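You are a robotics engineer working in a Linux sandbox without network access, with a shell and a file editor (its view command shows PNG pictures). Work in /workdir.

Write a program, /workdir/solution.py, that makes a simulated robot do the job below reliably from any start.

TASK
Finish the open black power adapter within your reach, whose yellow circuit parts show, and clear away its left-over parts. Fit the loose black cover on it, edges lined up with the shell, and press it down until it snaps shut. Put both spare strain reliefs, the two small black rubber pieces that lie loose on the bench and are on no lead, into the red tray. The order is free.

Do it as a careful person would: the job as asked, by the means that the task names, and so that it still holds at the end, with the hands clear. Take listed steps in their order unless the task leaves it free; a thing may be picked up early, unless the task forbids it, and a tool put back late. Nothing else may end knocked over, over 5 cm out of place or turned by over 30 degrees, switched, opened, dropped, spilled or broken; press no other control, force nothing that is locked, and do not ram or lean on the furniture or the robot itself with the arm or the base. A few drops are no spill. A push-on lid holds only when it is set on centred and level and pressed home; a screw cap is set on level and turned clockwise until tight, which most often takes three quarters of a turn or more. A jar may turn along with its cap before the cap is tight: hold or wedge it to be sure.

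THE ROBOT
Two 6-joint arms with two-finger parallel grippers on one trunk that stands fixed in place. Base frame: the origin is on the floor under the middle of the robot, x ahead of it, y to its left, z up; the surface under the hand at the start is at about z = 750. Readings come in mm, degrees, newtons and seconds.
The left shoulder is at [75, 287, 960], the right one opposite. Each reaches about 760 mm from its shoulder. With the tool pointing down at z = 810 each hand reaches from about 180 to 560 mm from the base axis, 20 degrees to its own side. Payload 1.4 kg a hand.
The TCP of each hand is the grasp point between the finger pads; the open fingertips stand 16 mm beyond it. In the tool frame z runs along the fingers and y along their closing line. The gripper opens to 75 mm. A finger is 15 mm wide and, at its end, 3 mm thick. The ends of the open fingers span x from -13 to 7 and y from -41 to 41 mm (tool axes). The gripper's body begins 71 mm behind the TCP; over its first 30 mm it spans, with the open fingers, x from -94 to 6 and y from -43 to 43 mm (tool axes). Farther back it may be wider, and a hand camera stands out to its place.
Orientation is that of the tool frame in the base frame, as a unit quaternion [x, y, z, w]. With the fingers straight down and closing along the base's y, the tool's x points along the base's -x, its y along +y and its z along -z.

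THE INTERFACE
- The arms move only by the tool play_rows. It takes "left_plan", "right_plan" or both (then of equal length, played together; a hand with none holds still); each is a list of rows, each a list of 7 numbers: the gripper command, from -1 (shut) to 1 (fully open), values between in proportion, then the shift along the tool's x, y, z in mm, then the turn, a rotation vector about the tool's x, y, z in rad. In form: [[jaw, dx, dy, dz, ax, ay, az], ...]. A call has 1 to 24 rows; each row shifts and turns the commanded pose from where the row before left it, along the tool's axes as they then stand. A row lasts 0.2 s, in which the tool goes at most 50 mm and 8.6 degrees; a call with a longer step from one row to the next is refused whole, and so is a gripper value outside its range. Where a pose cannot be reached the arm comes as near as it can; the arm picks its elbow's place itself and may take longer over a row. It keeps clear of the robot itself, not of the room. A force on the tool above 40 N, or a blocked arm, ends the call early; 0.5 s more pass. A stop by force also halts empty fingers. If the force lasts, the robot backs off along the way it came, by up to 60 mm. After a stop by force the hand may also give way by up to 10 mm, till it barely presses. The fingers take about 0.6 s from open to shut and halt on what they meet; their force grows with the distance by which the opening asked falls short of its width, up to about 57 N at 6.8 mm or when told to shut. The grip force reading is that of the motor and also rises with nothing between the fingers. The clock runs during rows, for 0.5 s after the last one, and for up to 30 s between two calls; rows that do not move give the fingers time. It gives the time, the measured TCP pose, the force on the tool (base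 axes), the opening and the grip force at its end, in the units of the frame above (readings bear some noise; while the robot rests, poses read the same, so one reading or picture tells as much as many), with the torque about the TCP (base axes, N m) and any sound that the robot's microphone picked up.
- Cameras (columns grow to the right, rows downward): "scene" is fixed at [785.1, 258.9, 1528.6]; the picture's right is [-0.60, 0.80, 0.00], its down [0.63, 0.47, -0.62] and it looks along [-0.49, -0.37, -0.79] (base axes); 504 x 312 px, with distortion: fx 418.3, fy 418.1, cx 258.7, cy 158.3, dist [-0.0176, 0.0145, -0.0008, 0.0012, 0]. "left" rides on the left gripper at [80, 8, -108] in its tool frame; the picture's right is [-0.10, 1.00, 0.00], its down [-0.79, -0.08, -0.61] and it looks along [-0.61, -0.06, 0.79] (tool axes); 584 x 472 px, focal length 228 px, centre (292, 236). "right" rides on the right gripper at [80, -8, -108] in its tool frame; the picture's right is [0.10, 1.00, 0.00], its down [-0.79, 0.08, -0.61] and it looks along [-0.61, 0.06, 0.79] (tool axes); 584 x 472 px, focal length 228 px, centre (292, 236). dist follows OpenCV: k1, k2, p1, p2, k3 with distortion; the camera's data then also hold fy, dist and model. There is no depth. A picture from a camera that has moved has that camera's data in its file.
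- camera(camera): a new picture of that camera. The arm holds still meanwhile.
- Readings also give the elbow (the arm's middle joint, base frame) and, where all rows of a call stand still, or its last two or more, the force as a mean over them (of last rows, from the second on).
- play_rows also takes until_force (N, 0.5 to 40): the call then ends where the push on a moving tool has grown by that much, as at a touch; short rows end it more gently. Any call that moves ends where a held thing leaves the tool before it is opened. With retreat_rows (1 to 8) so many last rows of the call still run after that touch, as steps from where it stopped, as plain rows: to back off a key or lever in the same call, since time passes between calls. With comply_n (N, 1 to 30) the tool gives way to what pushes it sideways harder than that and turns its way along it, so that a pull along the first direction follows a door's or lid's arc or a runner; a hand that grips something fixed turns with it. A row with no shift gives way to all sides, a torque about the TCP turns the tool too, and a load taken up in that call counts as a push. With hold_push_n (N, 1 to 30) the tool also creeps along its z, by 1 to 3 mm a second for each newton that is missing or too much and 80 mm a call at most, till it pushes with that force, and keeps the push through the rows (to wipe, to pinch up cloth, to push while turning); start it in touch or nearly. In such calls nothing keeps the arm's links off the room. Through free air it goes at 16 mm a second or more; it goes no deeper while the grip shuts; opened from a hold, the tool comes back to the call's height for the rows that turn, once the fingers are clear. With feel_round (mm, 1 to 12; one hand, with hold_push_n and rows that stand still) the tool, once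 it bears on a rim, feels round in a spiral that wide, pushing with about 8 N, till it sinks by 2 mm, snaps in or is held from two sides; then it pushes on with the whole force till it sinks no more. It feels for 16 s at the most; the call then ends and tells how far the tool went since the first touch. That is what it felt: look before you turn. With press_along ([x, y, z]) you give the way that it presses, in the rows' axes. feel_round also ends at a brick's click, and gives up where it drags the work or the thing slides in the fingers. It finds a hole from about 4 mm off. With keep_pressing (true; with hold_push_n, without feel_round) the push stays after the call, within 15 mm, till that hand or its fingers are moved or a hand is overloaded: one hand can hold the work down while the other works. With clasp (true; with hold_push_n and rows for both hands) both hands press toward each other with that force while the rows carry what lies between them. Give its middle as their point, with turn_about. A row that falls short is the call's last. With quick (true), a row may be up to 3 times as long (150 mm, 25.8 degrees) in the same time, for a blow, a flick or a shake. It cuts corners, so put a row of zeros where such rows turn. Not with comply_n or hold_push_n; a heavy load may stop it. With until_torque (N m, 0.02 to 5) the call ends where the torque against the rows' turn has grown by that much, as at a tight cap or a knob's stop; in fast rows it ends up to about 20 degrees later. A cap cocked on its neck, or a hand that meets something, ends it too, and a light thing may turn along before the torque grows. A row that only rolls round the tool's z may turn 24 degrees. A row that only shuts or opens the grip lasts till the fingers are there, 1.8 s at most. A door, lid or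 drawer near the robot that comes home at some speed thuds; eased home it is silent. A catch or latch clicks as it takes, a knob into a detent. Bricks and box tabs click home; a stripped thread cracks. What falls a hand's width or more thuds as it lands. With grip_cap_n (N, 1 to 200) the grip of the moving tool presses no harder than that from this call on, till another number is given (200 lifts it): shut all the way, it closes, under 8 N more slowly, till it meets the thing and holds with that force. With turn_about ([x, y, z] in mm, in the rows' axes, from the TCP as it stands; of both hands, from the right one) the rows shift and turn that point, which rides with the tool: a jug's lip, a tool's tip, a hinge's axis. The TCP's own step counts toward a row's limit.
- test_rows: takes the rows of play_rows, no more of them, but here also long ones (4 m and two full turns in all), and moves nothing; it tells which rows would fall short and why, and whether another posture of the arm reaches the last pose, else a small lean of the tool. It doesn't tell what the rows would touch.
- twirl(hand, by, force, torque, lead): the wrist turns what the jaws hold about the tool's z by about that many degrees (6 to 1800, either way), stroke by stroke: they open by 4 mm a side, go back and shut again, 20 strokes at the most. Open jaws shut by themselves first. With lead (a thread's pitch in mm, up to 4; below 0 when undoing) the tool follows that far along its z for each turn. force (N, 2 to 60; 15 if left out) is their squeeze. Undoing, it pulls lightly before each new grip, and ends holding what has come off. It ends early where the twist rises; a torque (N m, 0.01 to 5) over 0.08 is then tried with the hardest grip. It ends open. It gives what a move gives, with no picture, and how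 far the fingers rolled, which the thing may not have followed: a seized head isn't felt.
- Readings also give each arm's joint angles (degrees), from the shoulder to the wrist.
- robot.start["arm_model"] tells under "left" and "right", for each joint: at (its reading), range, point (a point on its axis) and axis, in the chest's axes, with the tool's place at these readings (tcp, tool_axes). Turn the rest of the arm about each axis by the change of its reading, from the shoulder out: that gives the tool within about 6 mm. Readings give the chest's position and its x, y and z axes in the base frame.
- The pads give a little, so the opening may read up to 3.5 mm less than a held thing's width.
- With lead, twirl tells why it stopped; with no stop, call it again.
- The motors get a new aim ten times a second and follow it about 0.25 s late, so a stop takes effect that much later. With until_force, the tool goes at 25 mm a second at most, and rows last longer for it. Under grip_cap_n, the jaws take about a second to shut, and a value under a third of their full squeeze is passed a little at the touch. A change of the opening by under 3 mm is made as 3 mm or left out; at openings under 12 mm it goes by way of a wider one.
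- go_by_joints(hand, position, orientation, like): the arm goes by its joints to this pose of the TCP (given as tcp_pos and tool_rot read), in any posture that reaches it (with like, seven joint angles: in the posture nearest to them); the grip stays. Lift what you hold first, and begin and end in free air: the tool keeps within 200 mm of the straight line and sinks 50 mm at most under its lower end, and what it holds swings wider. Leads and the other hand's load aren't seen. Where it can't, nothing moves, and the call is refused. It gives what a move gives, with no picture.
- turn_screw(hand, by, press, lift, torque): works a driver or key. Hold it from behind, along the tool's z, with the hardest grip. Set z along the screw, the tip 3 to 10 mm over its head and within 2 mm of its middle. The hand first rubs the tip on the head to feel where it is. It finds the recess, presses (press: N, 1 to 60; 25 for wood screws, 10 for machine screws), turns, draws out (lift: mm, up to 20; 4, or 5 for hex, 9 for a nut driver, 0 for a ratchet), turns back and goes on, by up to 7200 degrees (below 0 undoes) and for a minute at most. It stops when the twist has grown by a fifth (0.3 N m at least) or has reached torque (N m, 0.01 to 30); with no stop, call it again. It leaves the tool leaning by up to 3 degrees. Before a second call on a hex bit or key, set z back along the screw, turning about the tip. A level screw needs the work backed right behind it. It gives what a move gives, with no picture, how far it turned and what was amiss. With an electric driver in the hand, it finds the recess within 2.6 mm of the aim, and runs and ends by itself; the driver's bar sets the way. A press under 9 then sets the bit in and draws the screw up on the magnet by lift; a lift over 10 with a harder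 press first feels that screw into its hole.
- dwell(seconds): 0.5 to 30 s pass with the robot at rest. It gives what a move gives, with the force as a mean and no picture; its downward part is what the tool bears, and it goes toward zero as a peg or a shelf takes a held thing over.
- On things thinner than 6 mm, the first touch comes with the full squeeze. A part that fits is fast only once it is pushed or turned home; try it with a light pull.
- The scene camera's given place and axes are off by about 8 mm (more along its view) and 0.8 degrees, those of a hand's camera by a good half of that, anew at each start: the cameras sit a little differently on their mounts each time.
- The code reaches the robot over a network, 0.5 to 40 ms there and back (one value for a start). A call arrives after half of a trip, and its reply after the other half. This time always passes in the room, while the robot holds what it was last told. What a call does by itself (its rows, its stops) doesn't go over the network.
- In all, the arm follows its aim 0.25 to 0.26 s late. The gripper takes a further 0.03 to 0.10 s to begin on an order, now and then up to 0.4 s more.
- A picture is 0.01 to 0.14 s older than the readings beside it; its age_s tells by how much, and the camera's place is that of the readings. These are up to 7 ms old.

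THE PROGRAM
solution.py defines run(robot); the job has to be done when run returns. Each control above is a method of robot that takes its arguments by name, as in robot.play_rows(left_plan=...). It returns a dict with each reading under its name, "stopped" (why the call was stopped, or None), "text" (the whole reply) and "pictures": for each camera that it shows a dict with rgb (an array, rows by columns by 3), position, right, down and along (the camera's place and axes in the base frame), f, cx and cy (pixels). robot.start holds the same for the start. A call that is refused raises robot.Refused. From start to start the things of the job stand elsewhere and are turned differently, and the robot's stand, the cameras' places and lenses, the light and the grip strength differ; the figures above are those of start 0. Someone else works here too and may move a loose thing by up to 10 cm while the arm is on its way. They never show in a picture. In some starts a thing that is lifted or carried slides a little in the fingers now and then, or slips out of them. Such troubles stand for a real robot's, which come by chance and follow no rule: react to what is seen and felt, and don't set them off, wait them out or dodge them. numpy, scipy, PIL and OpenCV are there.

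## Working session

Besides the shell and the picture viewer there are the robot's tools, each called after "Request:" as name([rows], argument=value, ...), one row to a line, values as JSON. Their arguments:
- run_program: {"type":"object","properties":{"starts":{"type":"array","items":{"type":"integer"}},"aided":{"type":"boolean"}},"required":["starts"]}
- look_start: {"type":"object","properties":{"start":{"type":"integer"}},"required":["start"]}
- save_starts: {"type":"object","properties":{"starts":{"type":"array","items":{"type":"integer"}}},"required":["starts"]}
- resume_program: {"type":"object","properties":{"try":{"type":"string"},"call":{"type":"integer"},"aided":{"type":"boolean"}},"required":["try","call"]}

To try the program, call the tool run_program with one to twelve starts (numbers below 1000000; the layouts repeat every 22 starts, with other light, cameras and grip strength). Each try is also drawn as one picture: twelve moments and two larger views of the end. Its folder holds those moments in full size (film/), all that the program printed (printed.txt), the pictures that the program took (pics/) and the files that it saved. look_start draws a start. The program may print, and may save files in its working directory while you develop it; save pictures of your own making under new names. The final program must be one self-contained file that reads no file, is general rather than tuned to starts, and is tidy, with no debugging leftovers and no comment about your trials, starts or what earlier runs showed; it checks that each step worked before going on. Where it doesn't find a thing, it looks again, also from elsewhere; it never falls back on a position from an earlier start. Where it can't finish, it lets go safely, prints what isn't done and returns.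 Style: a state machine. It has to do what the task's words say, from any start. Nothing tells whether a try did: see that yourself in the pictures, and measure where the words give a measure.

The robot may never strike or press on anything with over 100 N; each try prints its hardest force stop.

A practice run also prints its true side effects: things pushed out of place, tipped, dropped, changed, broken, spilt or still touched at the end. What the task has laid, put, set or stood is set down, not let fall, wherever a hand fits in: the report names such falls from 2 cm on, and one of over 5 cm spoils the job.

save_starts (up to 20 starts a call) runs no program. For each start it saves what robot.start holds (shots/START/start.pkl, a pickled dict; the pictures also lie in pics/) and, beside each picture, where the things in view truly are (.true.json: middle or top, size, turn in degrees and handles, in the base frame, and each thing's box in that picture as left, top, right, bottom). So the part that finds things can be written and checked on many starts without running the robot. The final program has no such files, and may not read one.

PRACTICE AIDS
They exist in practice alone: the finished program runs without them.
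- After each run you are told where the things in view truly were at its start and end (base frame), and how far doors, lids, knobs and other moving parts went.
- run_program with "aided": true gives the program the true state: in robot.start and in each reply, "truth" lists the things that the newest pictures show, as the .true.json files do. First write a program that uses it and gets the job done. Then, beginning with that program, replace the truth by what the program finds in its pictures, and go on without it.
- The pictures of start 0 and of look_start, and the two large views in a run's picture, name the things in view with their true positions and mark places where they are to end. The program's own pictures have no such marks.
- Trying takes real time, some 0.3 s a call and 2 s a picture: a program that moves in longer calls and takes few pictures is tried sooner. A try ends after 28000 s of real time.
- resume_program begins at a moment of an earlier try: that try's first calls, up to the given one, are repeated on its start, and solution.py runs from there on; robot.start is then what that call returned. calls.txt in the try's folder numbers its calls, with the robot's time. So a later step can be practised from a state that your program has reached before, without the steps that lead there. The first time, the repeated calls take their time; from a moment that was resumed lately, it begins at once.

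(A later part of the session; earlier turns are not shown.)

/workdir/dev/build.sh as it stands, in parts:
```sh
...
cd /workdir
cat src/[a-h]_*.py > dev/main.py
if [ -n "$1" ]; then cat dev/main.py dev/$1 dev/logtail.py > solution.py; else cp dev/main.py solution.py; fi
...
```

```bash
cd /workdir; cat src/e_reliefs.py; sed -n 1,250p src/f_job.py
```

```text
# ------------------------------------------------------ the strain reliefs

def brightness(rgb):
    """On a log scale, so that an edge counts alike on light and on dark ground."""
    return np.log(0.4 * rgb[..., 0] + 0.6 * rgb[..., 1] + 8).astype(np.float32)


def resting(view, point):
    """Where a relief lies that shows at this point: in the groove, on the boards or beside them."""
    eye = view.pose[:3, 3]
    groove, boards, bench = (eye + (point - eye) * (ground + RELIEF_HEIGHT - eye[2]) / (point[2] - eye[2])
                             for ground in (GROOVE_Z, BOARD_Z, BENCH_Z))
    return groove if abs(groove[0]) < GROOVE_HALF - 2 else boards if BOARDS_NEAR < boards[0] < BOARDS_FAR else bench


def within_groove(relief):
    """A relief that lies in the groove cannot reach into its walls."""
    if relief[2, 3] > GROOVE_Z + RELIEF_HEIGHT + 0.5:
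        return relief
    xs = apply(relief, RELIEF)[:, 0]
    return nudged(relief, np.r_[max(-GROOVE_HALF - xs.min(), 0) - max(xs.max() - GROOVE_HALF, 0), np.zeros(5)])


def fit_relief(view, spot, reach=5):
    """Fit a strain relief near a spot: its pose, the contrast of its outline, and its support."""
    image = 100 * brightness(view.rgb)
    shifts = box(range(-reach, reach + 1), range(-reach, reach + 1), [0])[:, None]
    scale = view.focal / apply(inv(view.pose), spot)[2]
    found = []
    for yaw in range(0, 360, 15):
        points, normals = outline(view, RELIEF, flat(*spot, yaw))
        pixels = view.project(apply(flat(*spot, yaw), points) + shifts)
        rise = sample(image, pixels + (1 + scale) * normals) - sample(image, pixels - 0.8 * normals)
        contrast = (np.clip(rise, -30, 60) * view.shows(pixels)).mean(axis=1)
        found.append((contrast.max(), yaw, spot + shifts[contrast.argmax(), 0]))
    contrast, yaw, spot = max(found, key=lambda fit: fit[0])
    pose, support = fit_shape(view, RELIEF, flat(*resting(view, spot), yaw), [2, 2, 0, 0, 0, 10], image=image)
    return pose, contrast, support


class Ground(TopView):
    """The bench near a camera, and what lies on it. Bare, the bench looks alike all along its length.

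    With leeway (0 to 2), fainter things and less tidy surroundings still pass for a loose relief.
    """

    def __init__(self, view, leeway=0):
        super().__init__(view, BOARD_Z + 1, xs=(-260, 330), ys=(-480, 380))
        self.view, self.leeway = view, leeway
        self.valid &= (self.distance < 480) & (self.x > BENCH_EDGE)
        # The bright trim mirrors the room, so its shades tell nothing.
        self.light = np.minimum(brightness(self.rgb), np.where(self.x < TRIM_EDGE + 2, 4.7, 9).astype(np.float32))
        self.usual = np.ma.median(np.ma.array(self.light, mask=~self.valid), axis=1).filled(0)[:, None]
        self.darkening = (self.usual - self.light) * self.valid
        self.dark = black(self.rgb) & (self.darkening > 0.5)
        self.cases = np.zeros_like(self.dark)
        for blob in self.blobs(opened(self.dark, 7)):
            self.cases[tuple((blob - self.origin).T)] = len(blob) > 600
        self.cases = closed(self.cases, 33)
        wood = (self.x > TRIM_EDGE) & (self.x < BOARDS_FAR) & (abs(self.x - BENCH_LINES[:, :1, None]).min(axis=0) > 6)
        self.cloth = wood & (abs(self.x) > GROOVE_HALF) & (woodiness(self.rgb) < 0.2) & (self.rgb[..., 0] < 235)
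        self.cloth = opened(self.cloth & ~self.dark & self.valid, 7)

    def specks(self):
        """Spots that are darker than the bench to either side of them."""
        dips = cv2.morphologyEx(self.light, cv2.MORPH_BLACKHAT, np.ones((1, 35), np.uint8))
        dips = cv2.GaussianBlur(np.minimum(dips, 0.8) * self.valid, (0, 0), 3.5)
        least = np.where(self.usual > 4.75, 0.3, 0.16) * 0.8 ** self.leeway
        peaks = (dips == cv2.dilate(dips, disk(15))) & (dips > least)
        blocked = self.cases | ~self.valid & (self.x > BENCH_EDGE)
        peaks &= ~grown(blocked, 10) & (self.distance < 2 * (self.eye[2] - BOARD_Z))
        return [resting(self.view, np.r_[cell + self.origin, self.height]) for cell in np.argwhere(peaks)]

    def covered_by(self, relief, margin):
        return sample(self.view.silhouette(apply(relief, RELIEF), margin), self.pixels) > 0

    def on_lead(self, relief):
        """Whether a dark line runs on from the thin end, as it does from the plug and from a fitted relief."""
        lines = np.minimum(self.darkening, cv2.morphologyEx(self.light, cv2.MORPH_BLACKHAT, disk(11)))
        fan = np.array([[(x, y, -2) for y in np.linspace(-1, 1, 21) * (0.45 * x - 2.5)] for x in range(13, 28)])
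        darkness = np.percentile(self.behind(lines, apply(relief, fan)).max(axis=1), 20)
        return darkness > 0.3 + 0.05 * self.leeway + 0.3 * (abs(relief[0, 3]) < GROOVE_HALF)

    def lies_free(self, relief, support):
        """Whether it is black, on no lead, and has the barer bench round it the less clear its outline is."""
        colour = np.median(self.behind(self.rgb, apply(relief, box(range(-8, 4), (-1, 0, 1), [0]))), axis=0)
        own = self.covered_by(relief, 2)
        ring = grown(own, 4) & ~own
        odd = self.dark & (self.darkening > 0.75) | (self.darkening < -0.75) | self.cloth | (redness(self.rgb) > 0.5)
        depth = self.darkening[self.covered_by(relief, 0)].mean() - np.median(self.darkening[ring])
        dark = depth > 0.25 - 0.02 * self.leeway or relief[0, 3] < TRIM_EDGE + 2
        bare = support - 2 * odd[ring].mean() > 0.44 - 0.05 * self.leeway and self.darkening[ring].std() < 0.4
        return dark and bare and black(colour) and colour[0] < 95 + 10 * self.leeway and not self.on_lead(relief)

    def reliefs(self):
        """The poses of the loose strain reliefs, the clearest first."""
        found = []
        fits = [fit_relief(self.view, spot) for spot in self.specks()]
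        for pose, contrast, support in sorted(fits, key=lambda fit: -fit[1] * fit[2]):
            clear = contrast > 32 - 2 * self.leeway and support > 0.44 and BENCH_EDGE + 2 < pose[0, 3] < 280
            if clear and not any_near(found, pose, 17) and self.lies_free(pose, support):
                found.append(pose)
        return found

    def heights(self, without=None):
        """How high the bench, or whatever lies there, reaches at each spot."""
        heights = np.float32(surface_height(self.x))
        heights = np.maximum(cv2.dilate(heights, disk(3)), cv2.dilate(heights, disk(7)) - 5)      # mind the steps
        dark = self.dark if without is None else self.dark & ~self.covered_by(without, 4)
        for mask, margin, top in ((dark, 2, heights + 5), (opened(dark, 5), 2, heights + 11),
                                  (self.cloth, 3, heights + 12), (self.cases, 3, BOARD_Z + 40),
                                  (opened(redness(self.rgb) > 0.5, 9), 10, TRAY_RIM_Z)):
            heights = np.where(grown(mask & self.valid, margin), np.maximum(heights, top), heights)
        return heights

    def intrusion(self, heights, points):
        """How deep the deepest of these points would sink into something."""
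        cells = np.clip(np.round(points[..., :2] - self.origin).astype(int), 0, np.array(heights.shape) - 1)
        return np.maximum(heights[cells[..., 0], cells[..., 1]] - points[..., 2], 0).max(axis=-1)


def plan_grip(arm, ground, relief, tried=()):
    """The best grip on a relief, across it or by its ends: the tool's pose, or None, its opening and the yaw."""
    waist = np.array([-2.0, 0, -RELIEF_HEIGHT])      # near the thick end: the thin one would squirt out of the grip
    heights, middle = ground.heights(relief), apply(relief, waist)
    grips = []
    for yaw in np.r_[0, 180, yaw_of(relief) + np.arange(0, 360, 10)]:
        offset = yaw - yaw_of(relief)
        place = flat(*middle, yaw)
        lean = arm.lean_for([raised(place, 50)], range(0, 41, 5)) if abs(wrapped(offset, 90)) < 35 else None
        if lean is None:
            continue
        extent = ((RELIEF - waist) @ turn([0, 0, offset]))[:, 1]
        awkward = (0.08 * abs(wrapped(offset, 90)) + 1.2 * (abs(wrapped(offset, 180)) > 45) + 0.04 * lean
                   + 0.06 * max(arm.GOOD_BEND - arm.bend(tip_at(place, lean)), 0)
                   + 0.004 * abs(wrapped(yaw - arm.heading(middle)))
                   + sum(abs(wrapped(yaw - old, 180)) < 25 for old in tried))
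        for gaps in box((3, 5, 8), (3, 5, 8), [0])[:, :2]:
            low, high = extent.min() - gaps[0], extent.max() + gaps[1]
            points = hand_points(high - low)
            for ahead in range(-5, 7):
                pose = tip_at(place @ flat(ahead + 0.09 * lean - 6, (low + high) / 2, 0, 0), lean)
                depth = ground.intrusion(heights, apply(pose, points))
                grips.append((awkward + np.sum(3 / gaps) + 0.04 * ahead ** 2 + depth, depth, pose, high - low, yaw))
    grips = [grip for grip in grips if grip[1] < 7]
    return min(grips, key=lambda grip: grip[0])[2:] if grips else (None, 0, np.nan)


def plan_set_aside(arm, ground):
    """A spot of bare bench with room around it, within easy reach of both arms; or None."""
    heights = ground.heights()
    bare = ground.valid & (heights <= cv2.dilate(np.float32(surface_height(ground.x)), disk(7)))
    room = np.minimum(cv2.distanceTransform(np.uint8(bare), cv2.DIST_L2, 3), 50)
    places = []
    for x, y, _ in box((-125, -105, -40), range(-200, -19, 15), [0]):
        place = flat(x, y, surface_height(x), arm.heading((x, y)))
        if ground.intrusion(heights, apply(tip_at(raised(place, 1), 0), hand_points(30))) == 0:
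            places.append((room[tuple(np.int32([x, y]) - ground.origin)] - 0.05 * abs(y + 110), place))
    return max(places, key=lambda place: place[0])[1] if places else None


def reliefs_in(view, tray):
    """Where small black things lie on the tray's floor."""
    top = TopView(view, TRAY_FLOOR_Z + RELIEF_HEIGHT, xs=(-220, 400))
    floor = np.all(abs((np.dstack([top.x, top.y]) - tray[:2, 3]) @ tray[:2, :2]) < TRAY_FLOOR, axis=2)
    tint = (top.rgb[..., 0] - top.rgb[..., 1]) / (top.rgb[..., 0] + 30)
    dark = (tint < 0.42) & (top.rgb[..., 0] < 130) & closed(redness(top.rgb) > 0.5, 31)
    red, found = redness(top.rgb) > 0.5, []
    for blob in top.blobs(opened(dark & floor, 3)):
        own = np.zeros_like(floor)
        own[tuple((blob - top.origin).T)] = True
        if 40 < len(blob) < 600 and red[grown(own, 5) & ~grown(own, 3)].mean() > 0.8:
            found += [blob.mean(axis=0)] * (1 + (len(blob) > 190))
    return found


def room_at_tray(points, tray, adapter):
    """How far these points of the tray's frame keep from its wall; nothing if they meet the bench or the adapter."""
    inward = np.min(TRAY_FLOOR + 10 - abs(points[..., :2]), axis=-1)
    room = np.maximum(abs(inward) - 7, points[..., 2] + BENCH_Z - TRAY_RIM_Z)
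    points = apply(tray, points)
    blocked = (inward < 0) & (points[..., 2] < surface_height(points[..., 0]) + 4)
    if adapter is not None:
        blocked |= np.all(abs(apply(inv(adapter), points)) < [CASE_LENGTH / 2 + 8, CASE_WIDTH / 2 + 25, 42], axis=-1)
    return np.where(blocked, 0, room).min(axis=-1)


def plan_release(arm, tray, taken, adapter):
    """A tool pose at a free spot of the tray's floor, or a little over it where the arm is too short; or None."""
    heading = arm.heading(tray[:2, 3])
    for height in (0, 10, 28):
        spots, poses = box(range(-66, 67, 6), range(-48, 49, 6), [TRAY_FLOOR_Z - BENCH_Z + height]), []
        places = apply(tray, spots)
        apart = np.min([np.full(len(spots), 40)] + [norm(places[:, :2] - other, axis=1) for other in taken], axis=0)
        far = places @ turn([0, 0, heading])[:, 0]
        for lean in range(0, 57, 4):
            hand = apply(tip_at(flat(0, 0, 0, heading - yaw_of(tray)), lean), hand_points(24))
            room = room_at_tray(spots[:, None] + hand, tray, adapter)
            free = (room > 3) & (apart + height > 20)
            merit = np.minimum(room, 20) + 0.5 * apart - 0.1 * lean - 0.05 * norm(spots[:, :2], axis=1)
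            for k in {np.where(free, merit - weight * far, -np.inf).argmax() for weight in (0, 0.3, 3)}:
                pose = tip_at(flat(*places[k], heading), lean)
                bend = min(arm.bend(over_rim(pose)), arm.GOOD_BEND) if free[k] else 0
                if bend > arm.LEAST_BEND - 4:
                    poses.append((merit[k] + 0.5 * bend, pose))
        if poses:
            return max(poses, key=lambda pose: pose[0])[1]
    return None


def over_rim(pose):
    """A tool pose in the tray, raised till the fingertips are well over the rim."""
    return raised(pose, TRAY_RIM_Z + 22 - apply(pose, [6, 0, TIP_Z])[2])

# ------------------------------------------------------- the state machine

class Job:
    """Each state is a method that does one step, checks it and returns the state that follows."""

    MOST_VISITS = 40
    # Attempt by attempt, in the shell: how high the finger brushes the wire in, where the cover is let go
    # and where along it the fingers squeeze.
    WIRE_HEIGHTS = (20.5, 19.5, 21.5, 22.5)
    SEAT_OFFSETS = ((0.2, 0.2), (0, 0.1), (0.6, 0.4), (-0.6, -0.2))
    SQUEEZE_SPOTS = (-3, 35, -25, 35, -3, 35)
    ADAPTER_SPOTS = [(-110, 0), (-40, 120), (-40, -70), (-20, 40), (-20, 210), (-20, -160), (-110, 140), (50, 60)]
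    SEARCH_SPOTS = [(-60, -130), (-60, 0), (-60, -260), (-60, 110), (-150, -60), (40, -60), (40, -200), (-150, 70),
                    (40, 70), (-150, -190), (30, -330), (130, -230), (130, 60), (-20, -190), (-20, -70), (-20, 40)]
    LEFT_SEARCH_SPOTS = [(-110, 60), (-110, 190), (0, 170), (-20, 250)]

    def __init__(self, robot):
        self.robot = robot
        self.left, self.right = Arm(robot, "left"), Arm(robot, "right")
        self.working = self.left      # the other arm is parked
        pictures = robot.start["pictures"]
        self.bench = find_bench(View(pictures["scene"], white_balance(pictures["scene"])),
                                [arm.view_of(pictures[arm.side]) for arm in self.arms])
        for arm in self.arms:
            arm.use_bench(self.bench)
        self.views = {arm: [arm.place(arm.view_of(pictures[arm.side]))] for arm in self.arms}
        self.shell = self.shell_place = self.cover = self.cover_place = self.held = self.lean = None
        self.wire_attempts = self.seatings = self.squeezes = self.slides = self.presses = 0
        self.gauged = self.brushed = self.wire_in = self.snapped = self.popped = self.shut = False
        self.tray = self.relief = self.ground = None
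        self.reliefs_lifted = self.searches = 0
        self.sighted, self.grips, self.in_tray = [], [], []

    @property
    def arms(self):
        return self.left, self.right

    def run(self):
        for state in (self.get_ready, self.find_adapter, self.withdraw, self.check_tray, self.withdraw):
            self.work_from(state)
        if not self.shut:
            print("Not done: the adapter's cover is not snapped shut.")
        if len(self.in_tray) < 2:
            print(f"Not done: {len(self.in_tray)} of the 2 spare strain reliefs lie in the tray.")

    def work_from(self, first):
        """Go from state to state until one ends the work or comes round too often. After a fault, begin anew."""
        state, visits = first, Counter()
        while state is not None and visits[state] < self.MOST_VISITS:
            visits[state] += 1
            try:
                state = state()
            except Exception as fault:
                print(f"Fault in {state.__name__}: {fault!r}")
                visits[first] += self.MOST_VISITS // 4
                with suppress(Exception):
                    self.withdraw()
                state = first

    def get_ready(self):
        for arm in self.arms:
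            arm.park()
            arm.anchor()

    def withdraw(self):
        """Set down whatever a hand still holds, and take both hands away."""
        if self.working.holding and self.working.opening > CASE_WIDTH / 2:
            self.lay_cover_aside()
        elif self.working.holding:
            self.set_relief_aside()
        for arm in self.arms:
            if arm.holding:
                arm.feel_down(raised(arm.pose, -120))
                arm.set_opening(arm.opening + 12)
            arm.park()

    def look_at(self, arm, spot, distance):
        """A view of a spot, or None where the arm cannot get one. The first views also calibrate the camera."""
        if arm is not self.working:
            self.working.park()
            self.working = arm
        if not arm.travel(arm.vantage([*spot[:2], BOARD_Z], distance)):
            return None
        view = arm.look()
        if not arm.calibrated and arm.opening > FULL_OPENING - 1:
            self.views[arm].append(view)
            if len(self.views[arm]) > 3:
                arm.calibrate(self.views[arm])
        return view

    def scene(self):
        return scene_view(self.robot.camera(camera="scene")["pictures"]["scene"], self.bench)

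    # Keeping track of the shell and the cover

    def see_shell(self, view):
        """Bring the open shell's pose up to date; tells whether the view shows it."""
        fits = [(None, 0.0) if self.shell is None else fit_shell(view, self.shell, [2, 4, 1], [1.5, 4, 1])]
        if fits[0][1] < 0.55:
            shell, support = find_shell(view, self.bench)
            fits.append((shell, support - 0.15 * (self.shell is not None)))      # the known place comes first
        shell, support = max(fits, key=lambda fit: fit[1])
        seen = view.placed and support > 0.45 and lies_open(view, shell)
        if seen:
            self.shell = shell
        return seen

    def see_cover(self, view):
        """Bring the pose of the cover on the bench up to date; tells whether the view shows it."""
        fits = [(None, 0.0)]
        if self.cover is not None:
            fits.append(fit_shape(view, COVER, self.cover, [5, 5, 1, 0.5, 0.5, 3], [3, 5, 0, 0, 0, 2]))
        if fits[-1][1] < 0.65:
            fits += find_cases(view, self.bench, COVER, self.shell)
        cover, support = max(fits, key=lambda fit: fit[1])
        if view.placed and support > 0.55:
            yaw = yaw_of(self.shell) + wrapped(yaw_of(cover) - yaw_of(self.shell), 180)
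            self.cover = flat(*cover[:2, 3], ground_under(cover), yaw)
        return view.placed and support > 0.55

    def see_cover_on_shell(self, view):
        """Fit the cover where it lies on the shell; tells whether it is there."""
        shell, support = fit_covered_shell(view, self.shell)
        if view.placed and support > 0.5:
            self.shell = shell
        cover, support = fit_cover_on(view, self.shell)
        self.cover = cover if view.placed and support > 0.54 else None
        if self.cover is not None and self.cover_lies(20.3, 2.5):      # that low, the lip keeps it in line
            self.shell = flat(*cover[:2, 3], self.shell[2, 3], yaw_of(cover))
        return self.cover is not None

    def see_leaning_cover(self, view):
        """Look for a cover that has fallen with one long side on the shell; tells whether it shows."""
        cover, support = find_leaning_cover(view, self.shell)
        if view.placed and support > 0.62:
            self.cover = cover
        return view.placed and support > 0.62

    def follow_cover(self, view):
        """Bring the pose of a cover that leans on the shell up to date; tells whether the view shows it."""
        self.cover, support = fit_shape(view, COVER, self.cover, [3, 3, 3, 3, 3, 2], [3, 4, 2, 2, 2, 2])
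        return view.placed and support > 0.45

    def see_covered_shell(self, view):
        """Find the shell under its cover, turned about as it last was; tells whether the view shows it."""
        yaw = yaw_of(self.shell)
        for case, support in find_cases(view, self.bench, CLOSED_ADAPTER)[:1]:
            if support > max([0.5] + [fit[1] for fit in find_cases(view, self.bench, COVER)]):
                self.shell = flat(*case[:2, 3], ground_under(case), yaw + wrapped(yaw_of(case) - yaw, 180))
                return self.see_cover_on_shell(view)
        return False

    def see_held_cover(self, view):
        """Look whether the cover has slid in the hand; tells whether it shows there."""
        cover = self.left.pose @ self.held
        support = fit_shape(view, COVER, cover, np.full(6, 0.01))[1]
        slid, more = max((fit_shape(view, COVER, cover, [2, 1, 2, 0.5, 3, 0.5], coarse)
                          for coarse in (None, [4, 0.5, 4, 0, 6, 0])), key=lambda fit: fit[1])
        if more > support + 0.25:
            self.held = inv(self.left.pose) @ slid
        return max(support, more) > 0.45

    def see_shell_below(self, view):
        """Bring the shell's pose up to date from the end that the held cover leaves in sight; tells if it shows."""
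        hidden = view.silhouette(apply(self.left.pose @ self.held, COVER), 2)
        shell, support = fit_shell(view, self.shell, [1, 4, 2], [0, 4, 0], hidden)
        if abs(yaw_of(shell) - yaw_of(self.shell)) < 1.2:      # too little of it shows to trust a slight turn
            shell, support = fit_shell(view, self.shell, [0.3, 4, 0], [0, 4, 0], hidden)
        seen = view.placed and support > 0.5 and rim_offset(view, shell) is not None
        if seen:
            self.shell = ranged(view, shell, hidden)
        return seen

    def cover_lies(self, highest, steepest, farthest=5.8):
        """Whether the cover lies on the shell no higher, no more aslant and no farther off its middle than that."""
        miss = between(np.eye(4), inv(self.shell) @ self.cover)
        return np.all(abs(miss) < [farthest, farthest, highest, steepest, steepest, 3])

    # The adapter

    def find_adapter(self):
        """Find the adapter, open or covered, and the loose cover."""
        arm = self.left
        arm.set_opening(FULL_OPENING)
        self.cover, found = None, False
        for spot in ([] if self.shell is None else [self.shell[:2, 3]]) + self.ADAPTER_SPOTS:
            view = self.look_at(arm, spot, 130)
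            if view is None:
                continue
            if self.held is not None and self.see_leaning_cover(view):
                return self.grip_cover
            found = self.see_shell(view) or found
            if found:
                self.see_cover(view)
            elif self.held is not None and (self.see_cover_on_shell(view) or self.see_covered_shell(view)):
                return self.check_cover
            if found and arm.calibrated and self.cover is not None:
                return self.grip_cover if self.wire_in else self.approach_shell
        return self.find_adapter

    def beside_wire(self, x, y, z):
        """The open hand's pose with one fingertip at this spot of the shell, on the side of the output wire."""
        return tip_at(self.shell @ flat(x + self.lean / 4, y, z, 0), self.lean, FULL_OPENING / 2)

    def approach_shell(self):
        """Bring the open hand over the end of the shell where the lead comes out."""
        arm = self.left
        self.lean = arm.lean_for([self.shell @ flat(-43, 6, 20, 0)], range(6, 40, 3))
        arm.set_opening(FULL_OPENING, grip_cap_n=200)
        if self.lean is None or not (arm.travel(self.beside_wire(-45, -33, 75)) and self.see_shell(arm.look())):
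            return self.find_adapter
        return self.tuck_wire if self.gauged else self.gauge_height

    def gauge_height(self):
        """The bench's edges give heights a little wrongly: touch it astride the shell to learn by how much."""
        arm = self.left
        if not (arm.move(self.beside_wire(-38, -37, 42)) and self.see_shell(arm.look())):
            return self.find_adapter
        arm.move(self.beside_wire(-38, -37, 10), 8)
        self.gauged = arm.feel_down(self.beside_wire(-38, -37, -10)) and arm.gauge()
        arm.rise(40, 10)
        return self.tuck_wire

    def tuck_wire(self):
        """The output wire bulges over the shell's side, where the cover would pinch it: brush it in with a finger."""
        arm, height = self.left, self.WIRE_HEIGHTS[self.wire_attempts % len(self.WIRE_HEIGHTS)]
        view = arm.move(self.beside_wire(-45, -31, 42), 10) and arm.look()
        if not (view and self.see_shell(view)):
            return self.find_adapter
        self.wire_in = self.brushed and wire_contrast(view, self.shell) < 0.5
        if self.wire_in:
            return self.grip_cover
        self.wire_attempts += 1
        arm.move(self.beside_wire(-45, -31, height + 7), 8)
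        for z in (height + 3, height, height):
            arm.creep(self.beside_wire(-45, -31, z), [1.5, 1, 0.5 if z == height else 1.5], 1.2)
            if not self.see_shell(arm.look()):
                return self.find_adapter
        arm.set_opening(48)
        arm.set_opening(FULL_OPENING)
        self.brushed = True
        return self.tuck_wire

    def grip_cover(self):
        """Take the cover by its long sides, from the bench or from where it lies askew on the shell."""
        arm, on_shell = self.left, self.cover[2, 3] > BOARD_Z + 5
        leaning = abs(angles_of(self.cover)[2]) > LEANING
        if not on_shell:
            if crowded(self.cover, self.shell):
```

```bash
cd /workdir; sed -n 250,620p src/f_job.py
```

```text
            if crowded(self.cover, self.shell):
                return self.drag_cover
            self.cover_place = self.cover

        def as_gripped():
            """Shutting fingers level a cover that lies only a little aslant."""
            yaw, _, roll = angles_of(self.cover)
            return flat(*self.cover[:3, 3], yaw) @ frame(turn([roll * leaning, 0, 0]), 0)

        def over_cover(z):
            return tip_at(as_gripped() @ flat(-7, 0, (9 if leaning else 4.5) + z, 0), lean)

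        lean = arm.lean_for([raised(as_gripped() if leaning else self.shell, 30)], range(19, 41, 3))
        if lean is not None and arm.bend(tip_at(raised(self.cover_place, 60), lean)) < arm.LEAST_BEND + 7:
            lean = arm.lean_for([raised(self.cover_place, 5)], range(lean, 41, 3))
        if lean is None:
            return self.find_adapter
        see = self.follow_cover if leaning else self.see_cover_on_shell if on_shell else self.see_cover
        arm.set_opening(FULL_OPENING)
        for go, z in ((arm.travel, 55), (arm.move, 25), (arm.move, 25)):
            if not (go(over_cover(z)) and see(arm.look())):
                return self.find_adapter
            if abs(between(arm.pose, over_cover(25))).max() < 5:
                break
        arm.move(over_cover(7), 8)
        arm.creep(over_cover(0), [2, 1, 1.2], 1.2)
        if arm.pose[2, 3] < over_cover(4)[2, 3]:
            arm.set_opening(0, grip_cap_n=40)
        if abs(arm.opening - CASE_WIDTH) > 4:
            arm.set_opening(FULL_OPENING)
            return self.find_adapter
        if on_shell:
            self.held = inv(over_cover(0)) @ as_gripped() @ frame(turn([0, angles_of(self.cover)[1], 0]), 0)
            return self.lay_cover_aside
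        cover, _ = fit_shape(arm.look(), COVER, self.cover, [5, 5, 5, 0.5, 1, 3], [2, 3, 1, 0, 0, 1])
        self.held, self.shell_place = inv(arm.pose) @ cover, self.shell
        # Whatever height and pitch the flat cover seems to have, the shell will seem to have too.
        seeming = between(np.eye(4), inv(self.cover) @ cover) * [0, 0, 1, 0, 1, 0]
        self.shell = flat(*self.shell[:2, 3], ground_under(self.shell), yaw_of(self.shell)) @ nudged(np.eye(4), seeming)
        return self.line_up_cover

    def drag_cover(self):
        """Where the shell leaves the fingers no room, draw the cover away from it by its top."""
        arm = self.left
        top = flat(*self.cover[:2, 3], BOARD_Z + COVER_HEIGHT, 0)
        lean = arm.lean_for([raised(top, 40)], range(9, 41, 3))
        apart = self.cover[1, 3] - self.shell[1, 3]
        arm.set_opening(20)
        if lean and arm.travel(tip_at(raised(top, 40), lean)) and arm.feel_down(tip_at(raised(top, -12), lean)):
            arm.drag([0, np.copysign(110, apart) - apart])
        arm.rise(35)
        return self.find_adapter

    def carry_cover(self, place):
        """Bring the cover over a place, clear of the circuit parts; tells whether it is still in the hand."""
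        arm = self.left
        height = (arm.pose @ self.held)[2, 3] - BOARD_Z
        if 5 < height < PARTS_HEIGHT:
            arm.creep(raised(arm.pose, 38 - height), [0.7, 0.7, 2])
        cover = arm.pose @ self.held
        arm.rise(BOARD_Z + 45 + tilt_of(cover) / 2 - cover[2, 3], 10)
        if arm.holding:
            arm.move(raised(place, 45) @ inv(self.held), 15)
        return arm.holding

    def over_seat(self, height):
        return self.shell @ flat(*self.SEAT_OFFSETS[self.seatings % len(self.SEAT_OFFSETS)], height, 0)

    def line_up_cover(self):
        """Hold the cover level and lined up, a little above the circuit parts."""
        arm = self.left
        self.carry_cover(self.shell)
        misses = 0
        for _ in range(12):
            if not arm.holding:
                return self.find_adapter
            view = arm.look()
            if not (self.see_held_cover(view) and self.see_shell_below(view)):
                misses += 1
            elif np.all(abs(between(self.over_seat(40), arm.pose @ self.held)) < [1.2, 0.5, 3, 1, 1, 0.6]):
                return self.seat_cover
            if misses > 2:
                break
            arm.creep(self.over_seat(40 + misses) @ inv(self.held), [0.8, 0.3, 2], 0.6)
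        return self.lay_cover_aside

    def seat_cover(self):
        """Lower the cover to just over the shell's lip, and let it settle there."""
        arm = self.left
        for leeway in (1, 1, 1.2, 1.4, 1.8, 2.5):
            arm.creep(self.over_seat(26.5) @ inv(self.held), [0.5, 0.4, 1.2], 0.7)
            if not arm.holding:
                return self.find_adapter
            seen = self.see_shell_below(arm.look())
            miss = abs(between(self.over_seat(26.5), arm.pose @ self.held))
            if (seen or leeway > 2) and np.all(miss < leeway * np.array([0.6, 0.55, 1.7, 1.2, 1.2, 0.6])):
                arm.set_opening(70)
                arm.rise(35, 10)
                self.shell = flat(*self.shell[:2, 3], ground_under(self.shell) - 1, yaw_of(self.shell))
                self.shell_place = self.shell
                self.seatings += 1
                self.squeezes = self.slides = self.presses = 0
                self.popped = False
                return self.check_cover
            if miss.max() > 3:
                break
        return self.line_up_cover

    def lay_cover_aside(self):
        """Put the cover back where it lay."""
        arm = self.left
        if self.carry_cover(self.cover_place):
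            arm.move(raised(self.cover_place, 10) @ inv(self.held), 10)
            arm.feel_down(raised(self.cover_place, -4) @ inv(self.held))
        arm.set_opening(FULL_OPENING)
        self.wire_in = False
        return self.find_adapter

    def square_cover(self):
        """Squeeze cover and shell together by their long sides, so that the cover's edge drops over the lip."""
        arm = self.left
        spot = flat(*apply(self.shell, [self.SQUEEZE_SPOTS[self.squeezes], 0, 7.5]), yaw_of(self.shell_place))
        self.squeezes += 1
        lean = arm.lean_for([raised(spot, 23)], range(10, 41, 3))
        arm.set_opening(FULL_OPENING)
        if lean and arm.move(tip_at(raised(spot, 17), lean), 8) and arm.creep(tip_at(spot, lean), [3, 1.2, 1.5], 1):
            arm.set_opening(0, grip_cap_n=40)
            drift = self.shell[0, 3] - self.shell_place[0, 3]
            if drift > 4:      # pushing on the cover has moved the adapter, and its lead pulls
                arm.creep(tip_at(spot @ flat(-min(drift, 12), 0, 1, 0), lean), [2, 3, 1.5], 1.2)
                self.shell = self.shell @ flat(-min(drift, 12), 0, 0, 0)
            arm.set_opening(FULL_OPENING)
        arm.rise(50, 10)
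        if not self.see_cover_on_shell(arm.look()):
            return self.find_adapter
        if self.presses < 2 and self.cover_lies(20 + 0.3 * self.seatings, 2.2 + 0.2 * self.seatings):
            return self.press_cover
        along, _, _, roll, pitch, _ = between(np.eye(4), inv(self.shell) @ self.cover)
        if self.squeezes == len(self.SQUEEZE_SPOTS) or along > 5.8 or along > 2 and pitch > 1.8:
            return self.grip_cover      # from too far on, it cannot slide back
        caught = pitch < -2.2 and abs(roll) < 4      # by its near end, so that a push cannot take it too far
        return self.slide_cover if self.slides < 2 and (caught or self.squeezes == 3) else self.square_cover

    def slide_cover(self):
        """Push the cover on by its end with both fingers, so that it drops into its seat."""
        arm = self.left
        end = flat(*self.cover[:2, 3], self.shell[2, 3], yaw_of(self.shell_place)) @ flat(-CASE_LENGTH / 2, 0, 32, 0)
        lean = arm.lean_for([end], range(24, 41, 3))
        if lean is None:
            return self.find_adapter
        touching = end @ flat(0.22 * lean - 15.5, 0, 0, 0)      # the fingers' slanted front stands that far ahead
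        arm.set_opening(30)
        arm.move(tip_at(touching @ flat(-9, 0, 18, 0), lean))
        arm.move(tip_at(touching @ flat(-9, 0, 0, 0), lean), 8)
        for x in (-2, 2, 5):
            arm.creep(tip_at(touching @ flat(x, 0, 0, 0), lean), [1.5, 3, 3], 1.5)
        arm.move(tip_at(touching @ flat(-3, 0, 0, 0), lean), 8)
        arm.move(tip_at(touching @ flat(-3, 0, 25, 0), lean), 10)
        arm.set_opening(FULL_OPENING)
        arm.move(tip_at(end @ flat(45, 0, 30, 0), lean))
        self.slides += 1
        return self.check_cover

    def press_cover(self):
        """Press on the cover's middle with the shut fingers until it snaps."""
        arm = self.left
        middle = flat(*self.cover[:3, 3], yaw_of(self.cover)) @ flat(4, 0, COVER_HEIGHT, 0)
        lean = arm.lean_for([middle], range(9, 41, 3))
        if lean is None:
            return self.find_adapter
        self.presses += 1
        arm.set_opening(0, grip_cap_n=20)
        arm.move(tip_at(raised(middle, 18), lean))
        arm.creep(tip_at(raised(middle, 8), lean), [1.5, 1.5, 2.5], 2)
        arm.sounds.clear()
        if arm.feel_down(tip_at(raised(middle, -12), lean)):
            touch = arm.joints
            for force in (10, 20, 25, 29):
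                if not arm.push(force, touch) or "snap" in arm.sounds:
                    break
            arm.push(0, touch)
        arm.rise(35)
        arm.set_opening(FULL_OPENING)
        self.snapped = arm.sounds[-1:] == ["snap"]
        self.popped = "pop" in arm.sounds
        return self.check_cover

    def check_cover(self):
        """Look how the cover lies on the shell: shut, fit to be pressed, or so that it has to come off again."""
        if not self.see_cover_on_shell(self.left.look()):
            return self.find_adapter
        self.shut = self.snapped and self.cover_lies(21, 2.5)
        if self.snapped:
            return None if self.shut else self.find_adapter
        # A cover that springs open again has pinched the wire.
        fit = not self.popped and self.squeezes < len(self.SQUEEZE_SPOTS) and self.cover_lies(27, 10, 10)
        return self.square_cover if fit else self.grip_cover

    # The strain reliefs

    def see_tray(self, view):
        """Bring the tray's pose up to date; tells whether the view shows it."""
        fits = [find_tray(view, self.bench)] + ([] if self.tray is None else [fit_tray(view, self.tray)])
        tray, support = max(fits, key=lambda fit: fit[1])
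        if support > 0.8:
            self.tray = tray
        return support > 0.8

    def look_at_tray(self):
        """A view that shows the tray from close by, or None."""
        for spot in (None, None, (150, -130), (150, 20), (150, -260)):
            if spot is None and self.tray is None:
                continue
            view = self.look_at(self.right, self.tray[:2, 3] if spot is None else spot, 140)
            if view is not None and self.see_tray(view):
                return view
            self.see_tray(self.scene())
        return None

    def check_tray(self):
        """Count the reliefs in the tray."""
        self.right.set_opening(FULL_OPENING)
        if self.tray is None:
            self.see_tray(self.scene())
        view = self.look_at_tray()
        if view is None:
            return self.check_tray
        self.in_tray = reliefs_in(view, self.tray)
        return None if min(len(self.in_tray), self.reliefs_lifted) >= 2 else self.find_relief

    def find_relief(self):
        """Search the bench for a loose relief, first where one has been sighted."""
        dismissed = []
        for arm in self.arms:
            arm.set_opening(FULL_OPENING)
        for arm, spots in ((self.right, self.SEARCH_SPOTS), (self.left, self.LEFT_SEARCH_SPOTS)):
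            for spot in spots:
                while self.sighted and self.right.calibrated:
                    self.relief = self.sighted.pop(0)
                    if self.look_at_relief():
                        return self.grip_relief
                    dismissed.append(self.relief)
                self.sighted += [relief for relief in self.loose_reliefs(self.look_at(arm, spot, 140))
                                 if not any_near(self.sighted + dismissed, relief, 25)]
        self.searches += 1
        return self.check_tray if self.searches < 3 else None

    def loose_reliefs(self, view):
        """The reliefs that a view shows. The parts in an adapter that is still open would pass for some."""
        if view is None or not view.placed:
            return []
        self.ground = Ground(view, self.searches)
        unfinished = [] if self.shut or self.shell is None else [self.shell]
        return [relief for relief in self.ground.reliefs() if not any_near(unfinished, relief, 80)]

    def yaws_tried(self):
        return [yaw for relief, yaw in self.grips if any_near([relief], self.relief, 25)]

    def picker(self):
        """The right arm, which reaches the tray, unless the relief is far nearer the left. Failing, they take turns."""
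        left, right = (norm(arm.way_to(self.relief[:2, 3])) for arm in self.arms)
        swapped = len(self.yaws_tried()) // 3 % 2 == 1 and max(left, right) < 600
        return self.left if (right > max(505, left + 40)) != swapped else self.right

    def look_at_relief(self):
        """Find the sighted relief again with the arm that is to take it; tells whether it is there."""
        for aside, distance in ((0, 110), (45, 125)):
            spot = self.relief[:2, 3] - [np.copysign(aside, self.relief[0, 3]), 0]
            view = self.look_at(self.picker(), spot, distance)
            near = [relief for relief in self.loose_reliefs(view) if any_near([self.relief], relief, 35)]
            if near:
                self.relief = within_groove(min(near, key=lambda relief: norm(relief[:2, 3] - self.relief[:2, 3])))
                return True
        return False

    def follow_relief(self, view, reach):
        """Bring the relief's place up to date from close by; tells whether it is there, or behind the tray's rim."""
        if np.sum(redness(view.rgb) * view.silhouette(apply(self.relief, RELIEF))) > 30:
            return True
        relief, contrast, support = fit_relief(view, self.relief[:3, 3], reach)
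        if contrast > 22 and support > 0.35:
            self.relief = within_groove(flat(*relief[:2, 3], self.relief[2, 3], yaw_of(self.relief)))
        return contrast > 22 and support > 0.35

    def grip_relief(self):
        """Pinch the relief with the fingertips down on the bench."""
        arm, tried = self.working, self.yaws_tried()
        pose, opening, yaw = plan_grip(arm, self.ground, self.relief, tried)
        self.grips.append((self.relief, yaw))
        if pose is None:
            return self.find_relief
        offset = pose[:3, 3] - self.relief[:3, 3]

        def over_relief(z):
            return frame(pose[:3, :3], self.relief[:3, 3] + offset + [0, 0, z])

        arm.set_opening(opening)
        for go, z, reach in ((arm.travel, 60, 14), (arm.move, 22, 5)):
            if not (go(over_relief(z)) and (self.follow_relief(arm.look(), reach) or len(tried) > 1)):
                return self.find_relief
        for leeway in (2.5, 3.5, np.inf):
            arm.creep(over_relief(12), [1, 1, 2.5], 1.5)
            arm.feel_down(over_relief(-9))
            view = arm.look()
            down = arm.clearance < 5.5
            if down:      # the touch tells the height better than the picture does
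                view.pose = raised(view.pose, -arm.clearance)
            seen = self.follow_relief(view, 6)
            if leeway > 5 or down and not (seen and norm(between(arm.pose, over_relief(0))[:2]) > leeway):
                break
            if not down and abs(self.relief[0, 3]) < GROOVE_HALF:      # a finger has come down on the groove's edge
                offset[0] -= np.copysign(1.2, apply(arm.pose, [0.7, 0, TIP_Z])[0])
            arm.rise(10, 8)
        arm.set_opening(0, grip_cap_n=20)
        if arm.holding:
            arm.rise(25, 8)
        if arm.holding:
            self.reliefs_lifted += arm is self.right
            return self.place_relief if arm is self.right else self.set_relief_aside
        arm.set_opening(opening)
        self.sighted.insert(0, self.relief)
        return self.find_relief

    def set_relief_aside(self):
        """Set the relief down on bare bench that both arms reach: the left one cannot reach into the tray."""
        arm = self.working
        for spot in ((-90, -110), (-90, -170), (-110, -50)):
            view = self.look_at(arm, spot, 140)
            place = plan_set_aside(arm, Ground(view)) if view is not None and view.placed else None
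            if arm.holding and place is not None and arm.travel(tip_at(raised(place, 60), 0)):
                arm.set_down(tip_at(raised(place, -3), 0))
                self.sighted.insert(0, place)
            if not arm.holding:
                return self.find_relief
        return self.set_relief_aside

    def place_relief(self):
        """Set the relief down on the tray's floor."""
        arm = self.right
        view = self.look_at_tray()
        if not arm.holding:
            return self.check_tray
        if view is None:
            return self.place_relief
        taken = reliefs_in(view, self.tray)
        pose = plan_release(arm, self.tray, taken, self.shell)
        if pose is None or not arm.travel(over_rim(pose)) or not self.see_tray(arm.look()):
            return self.place_relief
        pose = plan_release(arm, self.tray, taken, self.shell)
        if pose is None or not arm.move(over_rim(pose)):
            return self.place_relief
        arm.set_down(pose)
        return self.check_tray


def run(robot):
    Job(robot).run()
```

```bash
cd /workdir; python3 - <<'EOF'
import re,glob
for p in sorted(glob.glob('src/[a-h]_*.py')):
    s=open(p).read()
    s=s.strip('\n')+'\n'
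    s=re.sub(r'\n{4,}','\n\n\n',s)
    if not p.endswith('f_job.py'): s+='\n\n'
    open(p,'w').write(s)
EOF
cd dev; ./build.sh; cd ..; python3 -m pyflakes solution.py 2>&1 | head; python3 -m pycodestyle --max-line-length=120 solution.py 2>&1 | head; grep -n -B3 '^# ----' solution.py | head -80; grep -n "open(\|truth\|pickle\|print(" solution.py
```

```text
1896 solution.py
python3.13: No module named pyflakes
python3.13: No module named pycodestyle
16-from scipy.spatial.transform import Rotation
17-
18-
19:# ---------------------------------------------------------------- geometry
--
100-    return np.array([(x, y, z) for x in xs for y in ys for z in zs], float)
101-
102-
103:# ------------------------------------------------------------ known shapes
--
178-    return surface_height(case[0, 3] + np.linspace(-30, 30, 7)).max()
179-
180-
181:# ---------------------------------------------------------------- pictures
--
325-        return sorted((cells[owner == k] + self.origin for k in range(1, count)), key=len, reverse=True)
326-
327-
328:# ----------------------------------------------------------- model fitting
--
437-    return nudged(pose, step), np.sum(abs(residuals(step)) < 1) / len(points)
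438-
439-
440:# --------------------------------------------------------------- the bench
--
548-    return frame(mount[:3, :3], mount[:3, 3] - step[:3]), support
549-
550-
551:# ---------------------------------------------------------------- the arms
--
887-        return self.place(self.view_of(self.robot.camera(camera=self.side)["pictures"][self.side]))
888-
889-
890:# -------------------------------------------------------------- the things
--
1074-    return max(fits, key=lambda fit: fit[1])
1075-
1076-
1077:# ------------------------------------------------------ the strain reliefs
--
1289-    return raised(pose, TRAY_RIM_Z + 22 - apply(pose, [6, 0, TIP_Z])[2])
1290-
1291-
1292:# ------------------------------------------------------- the state machine
7:The arms' readings are some way off the truth, so every picture is first placed
963:def lies_open(view, shell):
1333:            print("Not done: the adapter's cover is not snapped shut.")
1335:            print(f"Not done: {len(self.in_tray)} of the 2 spare strain reliefs lie in the tray.")
1345:                print(f"Fault in {state.__name__}: {fault!r}")
1394:        seen = view.placed and support > 0.45 and lies_open(view, shell)
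```

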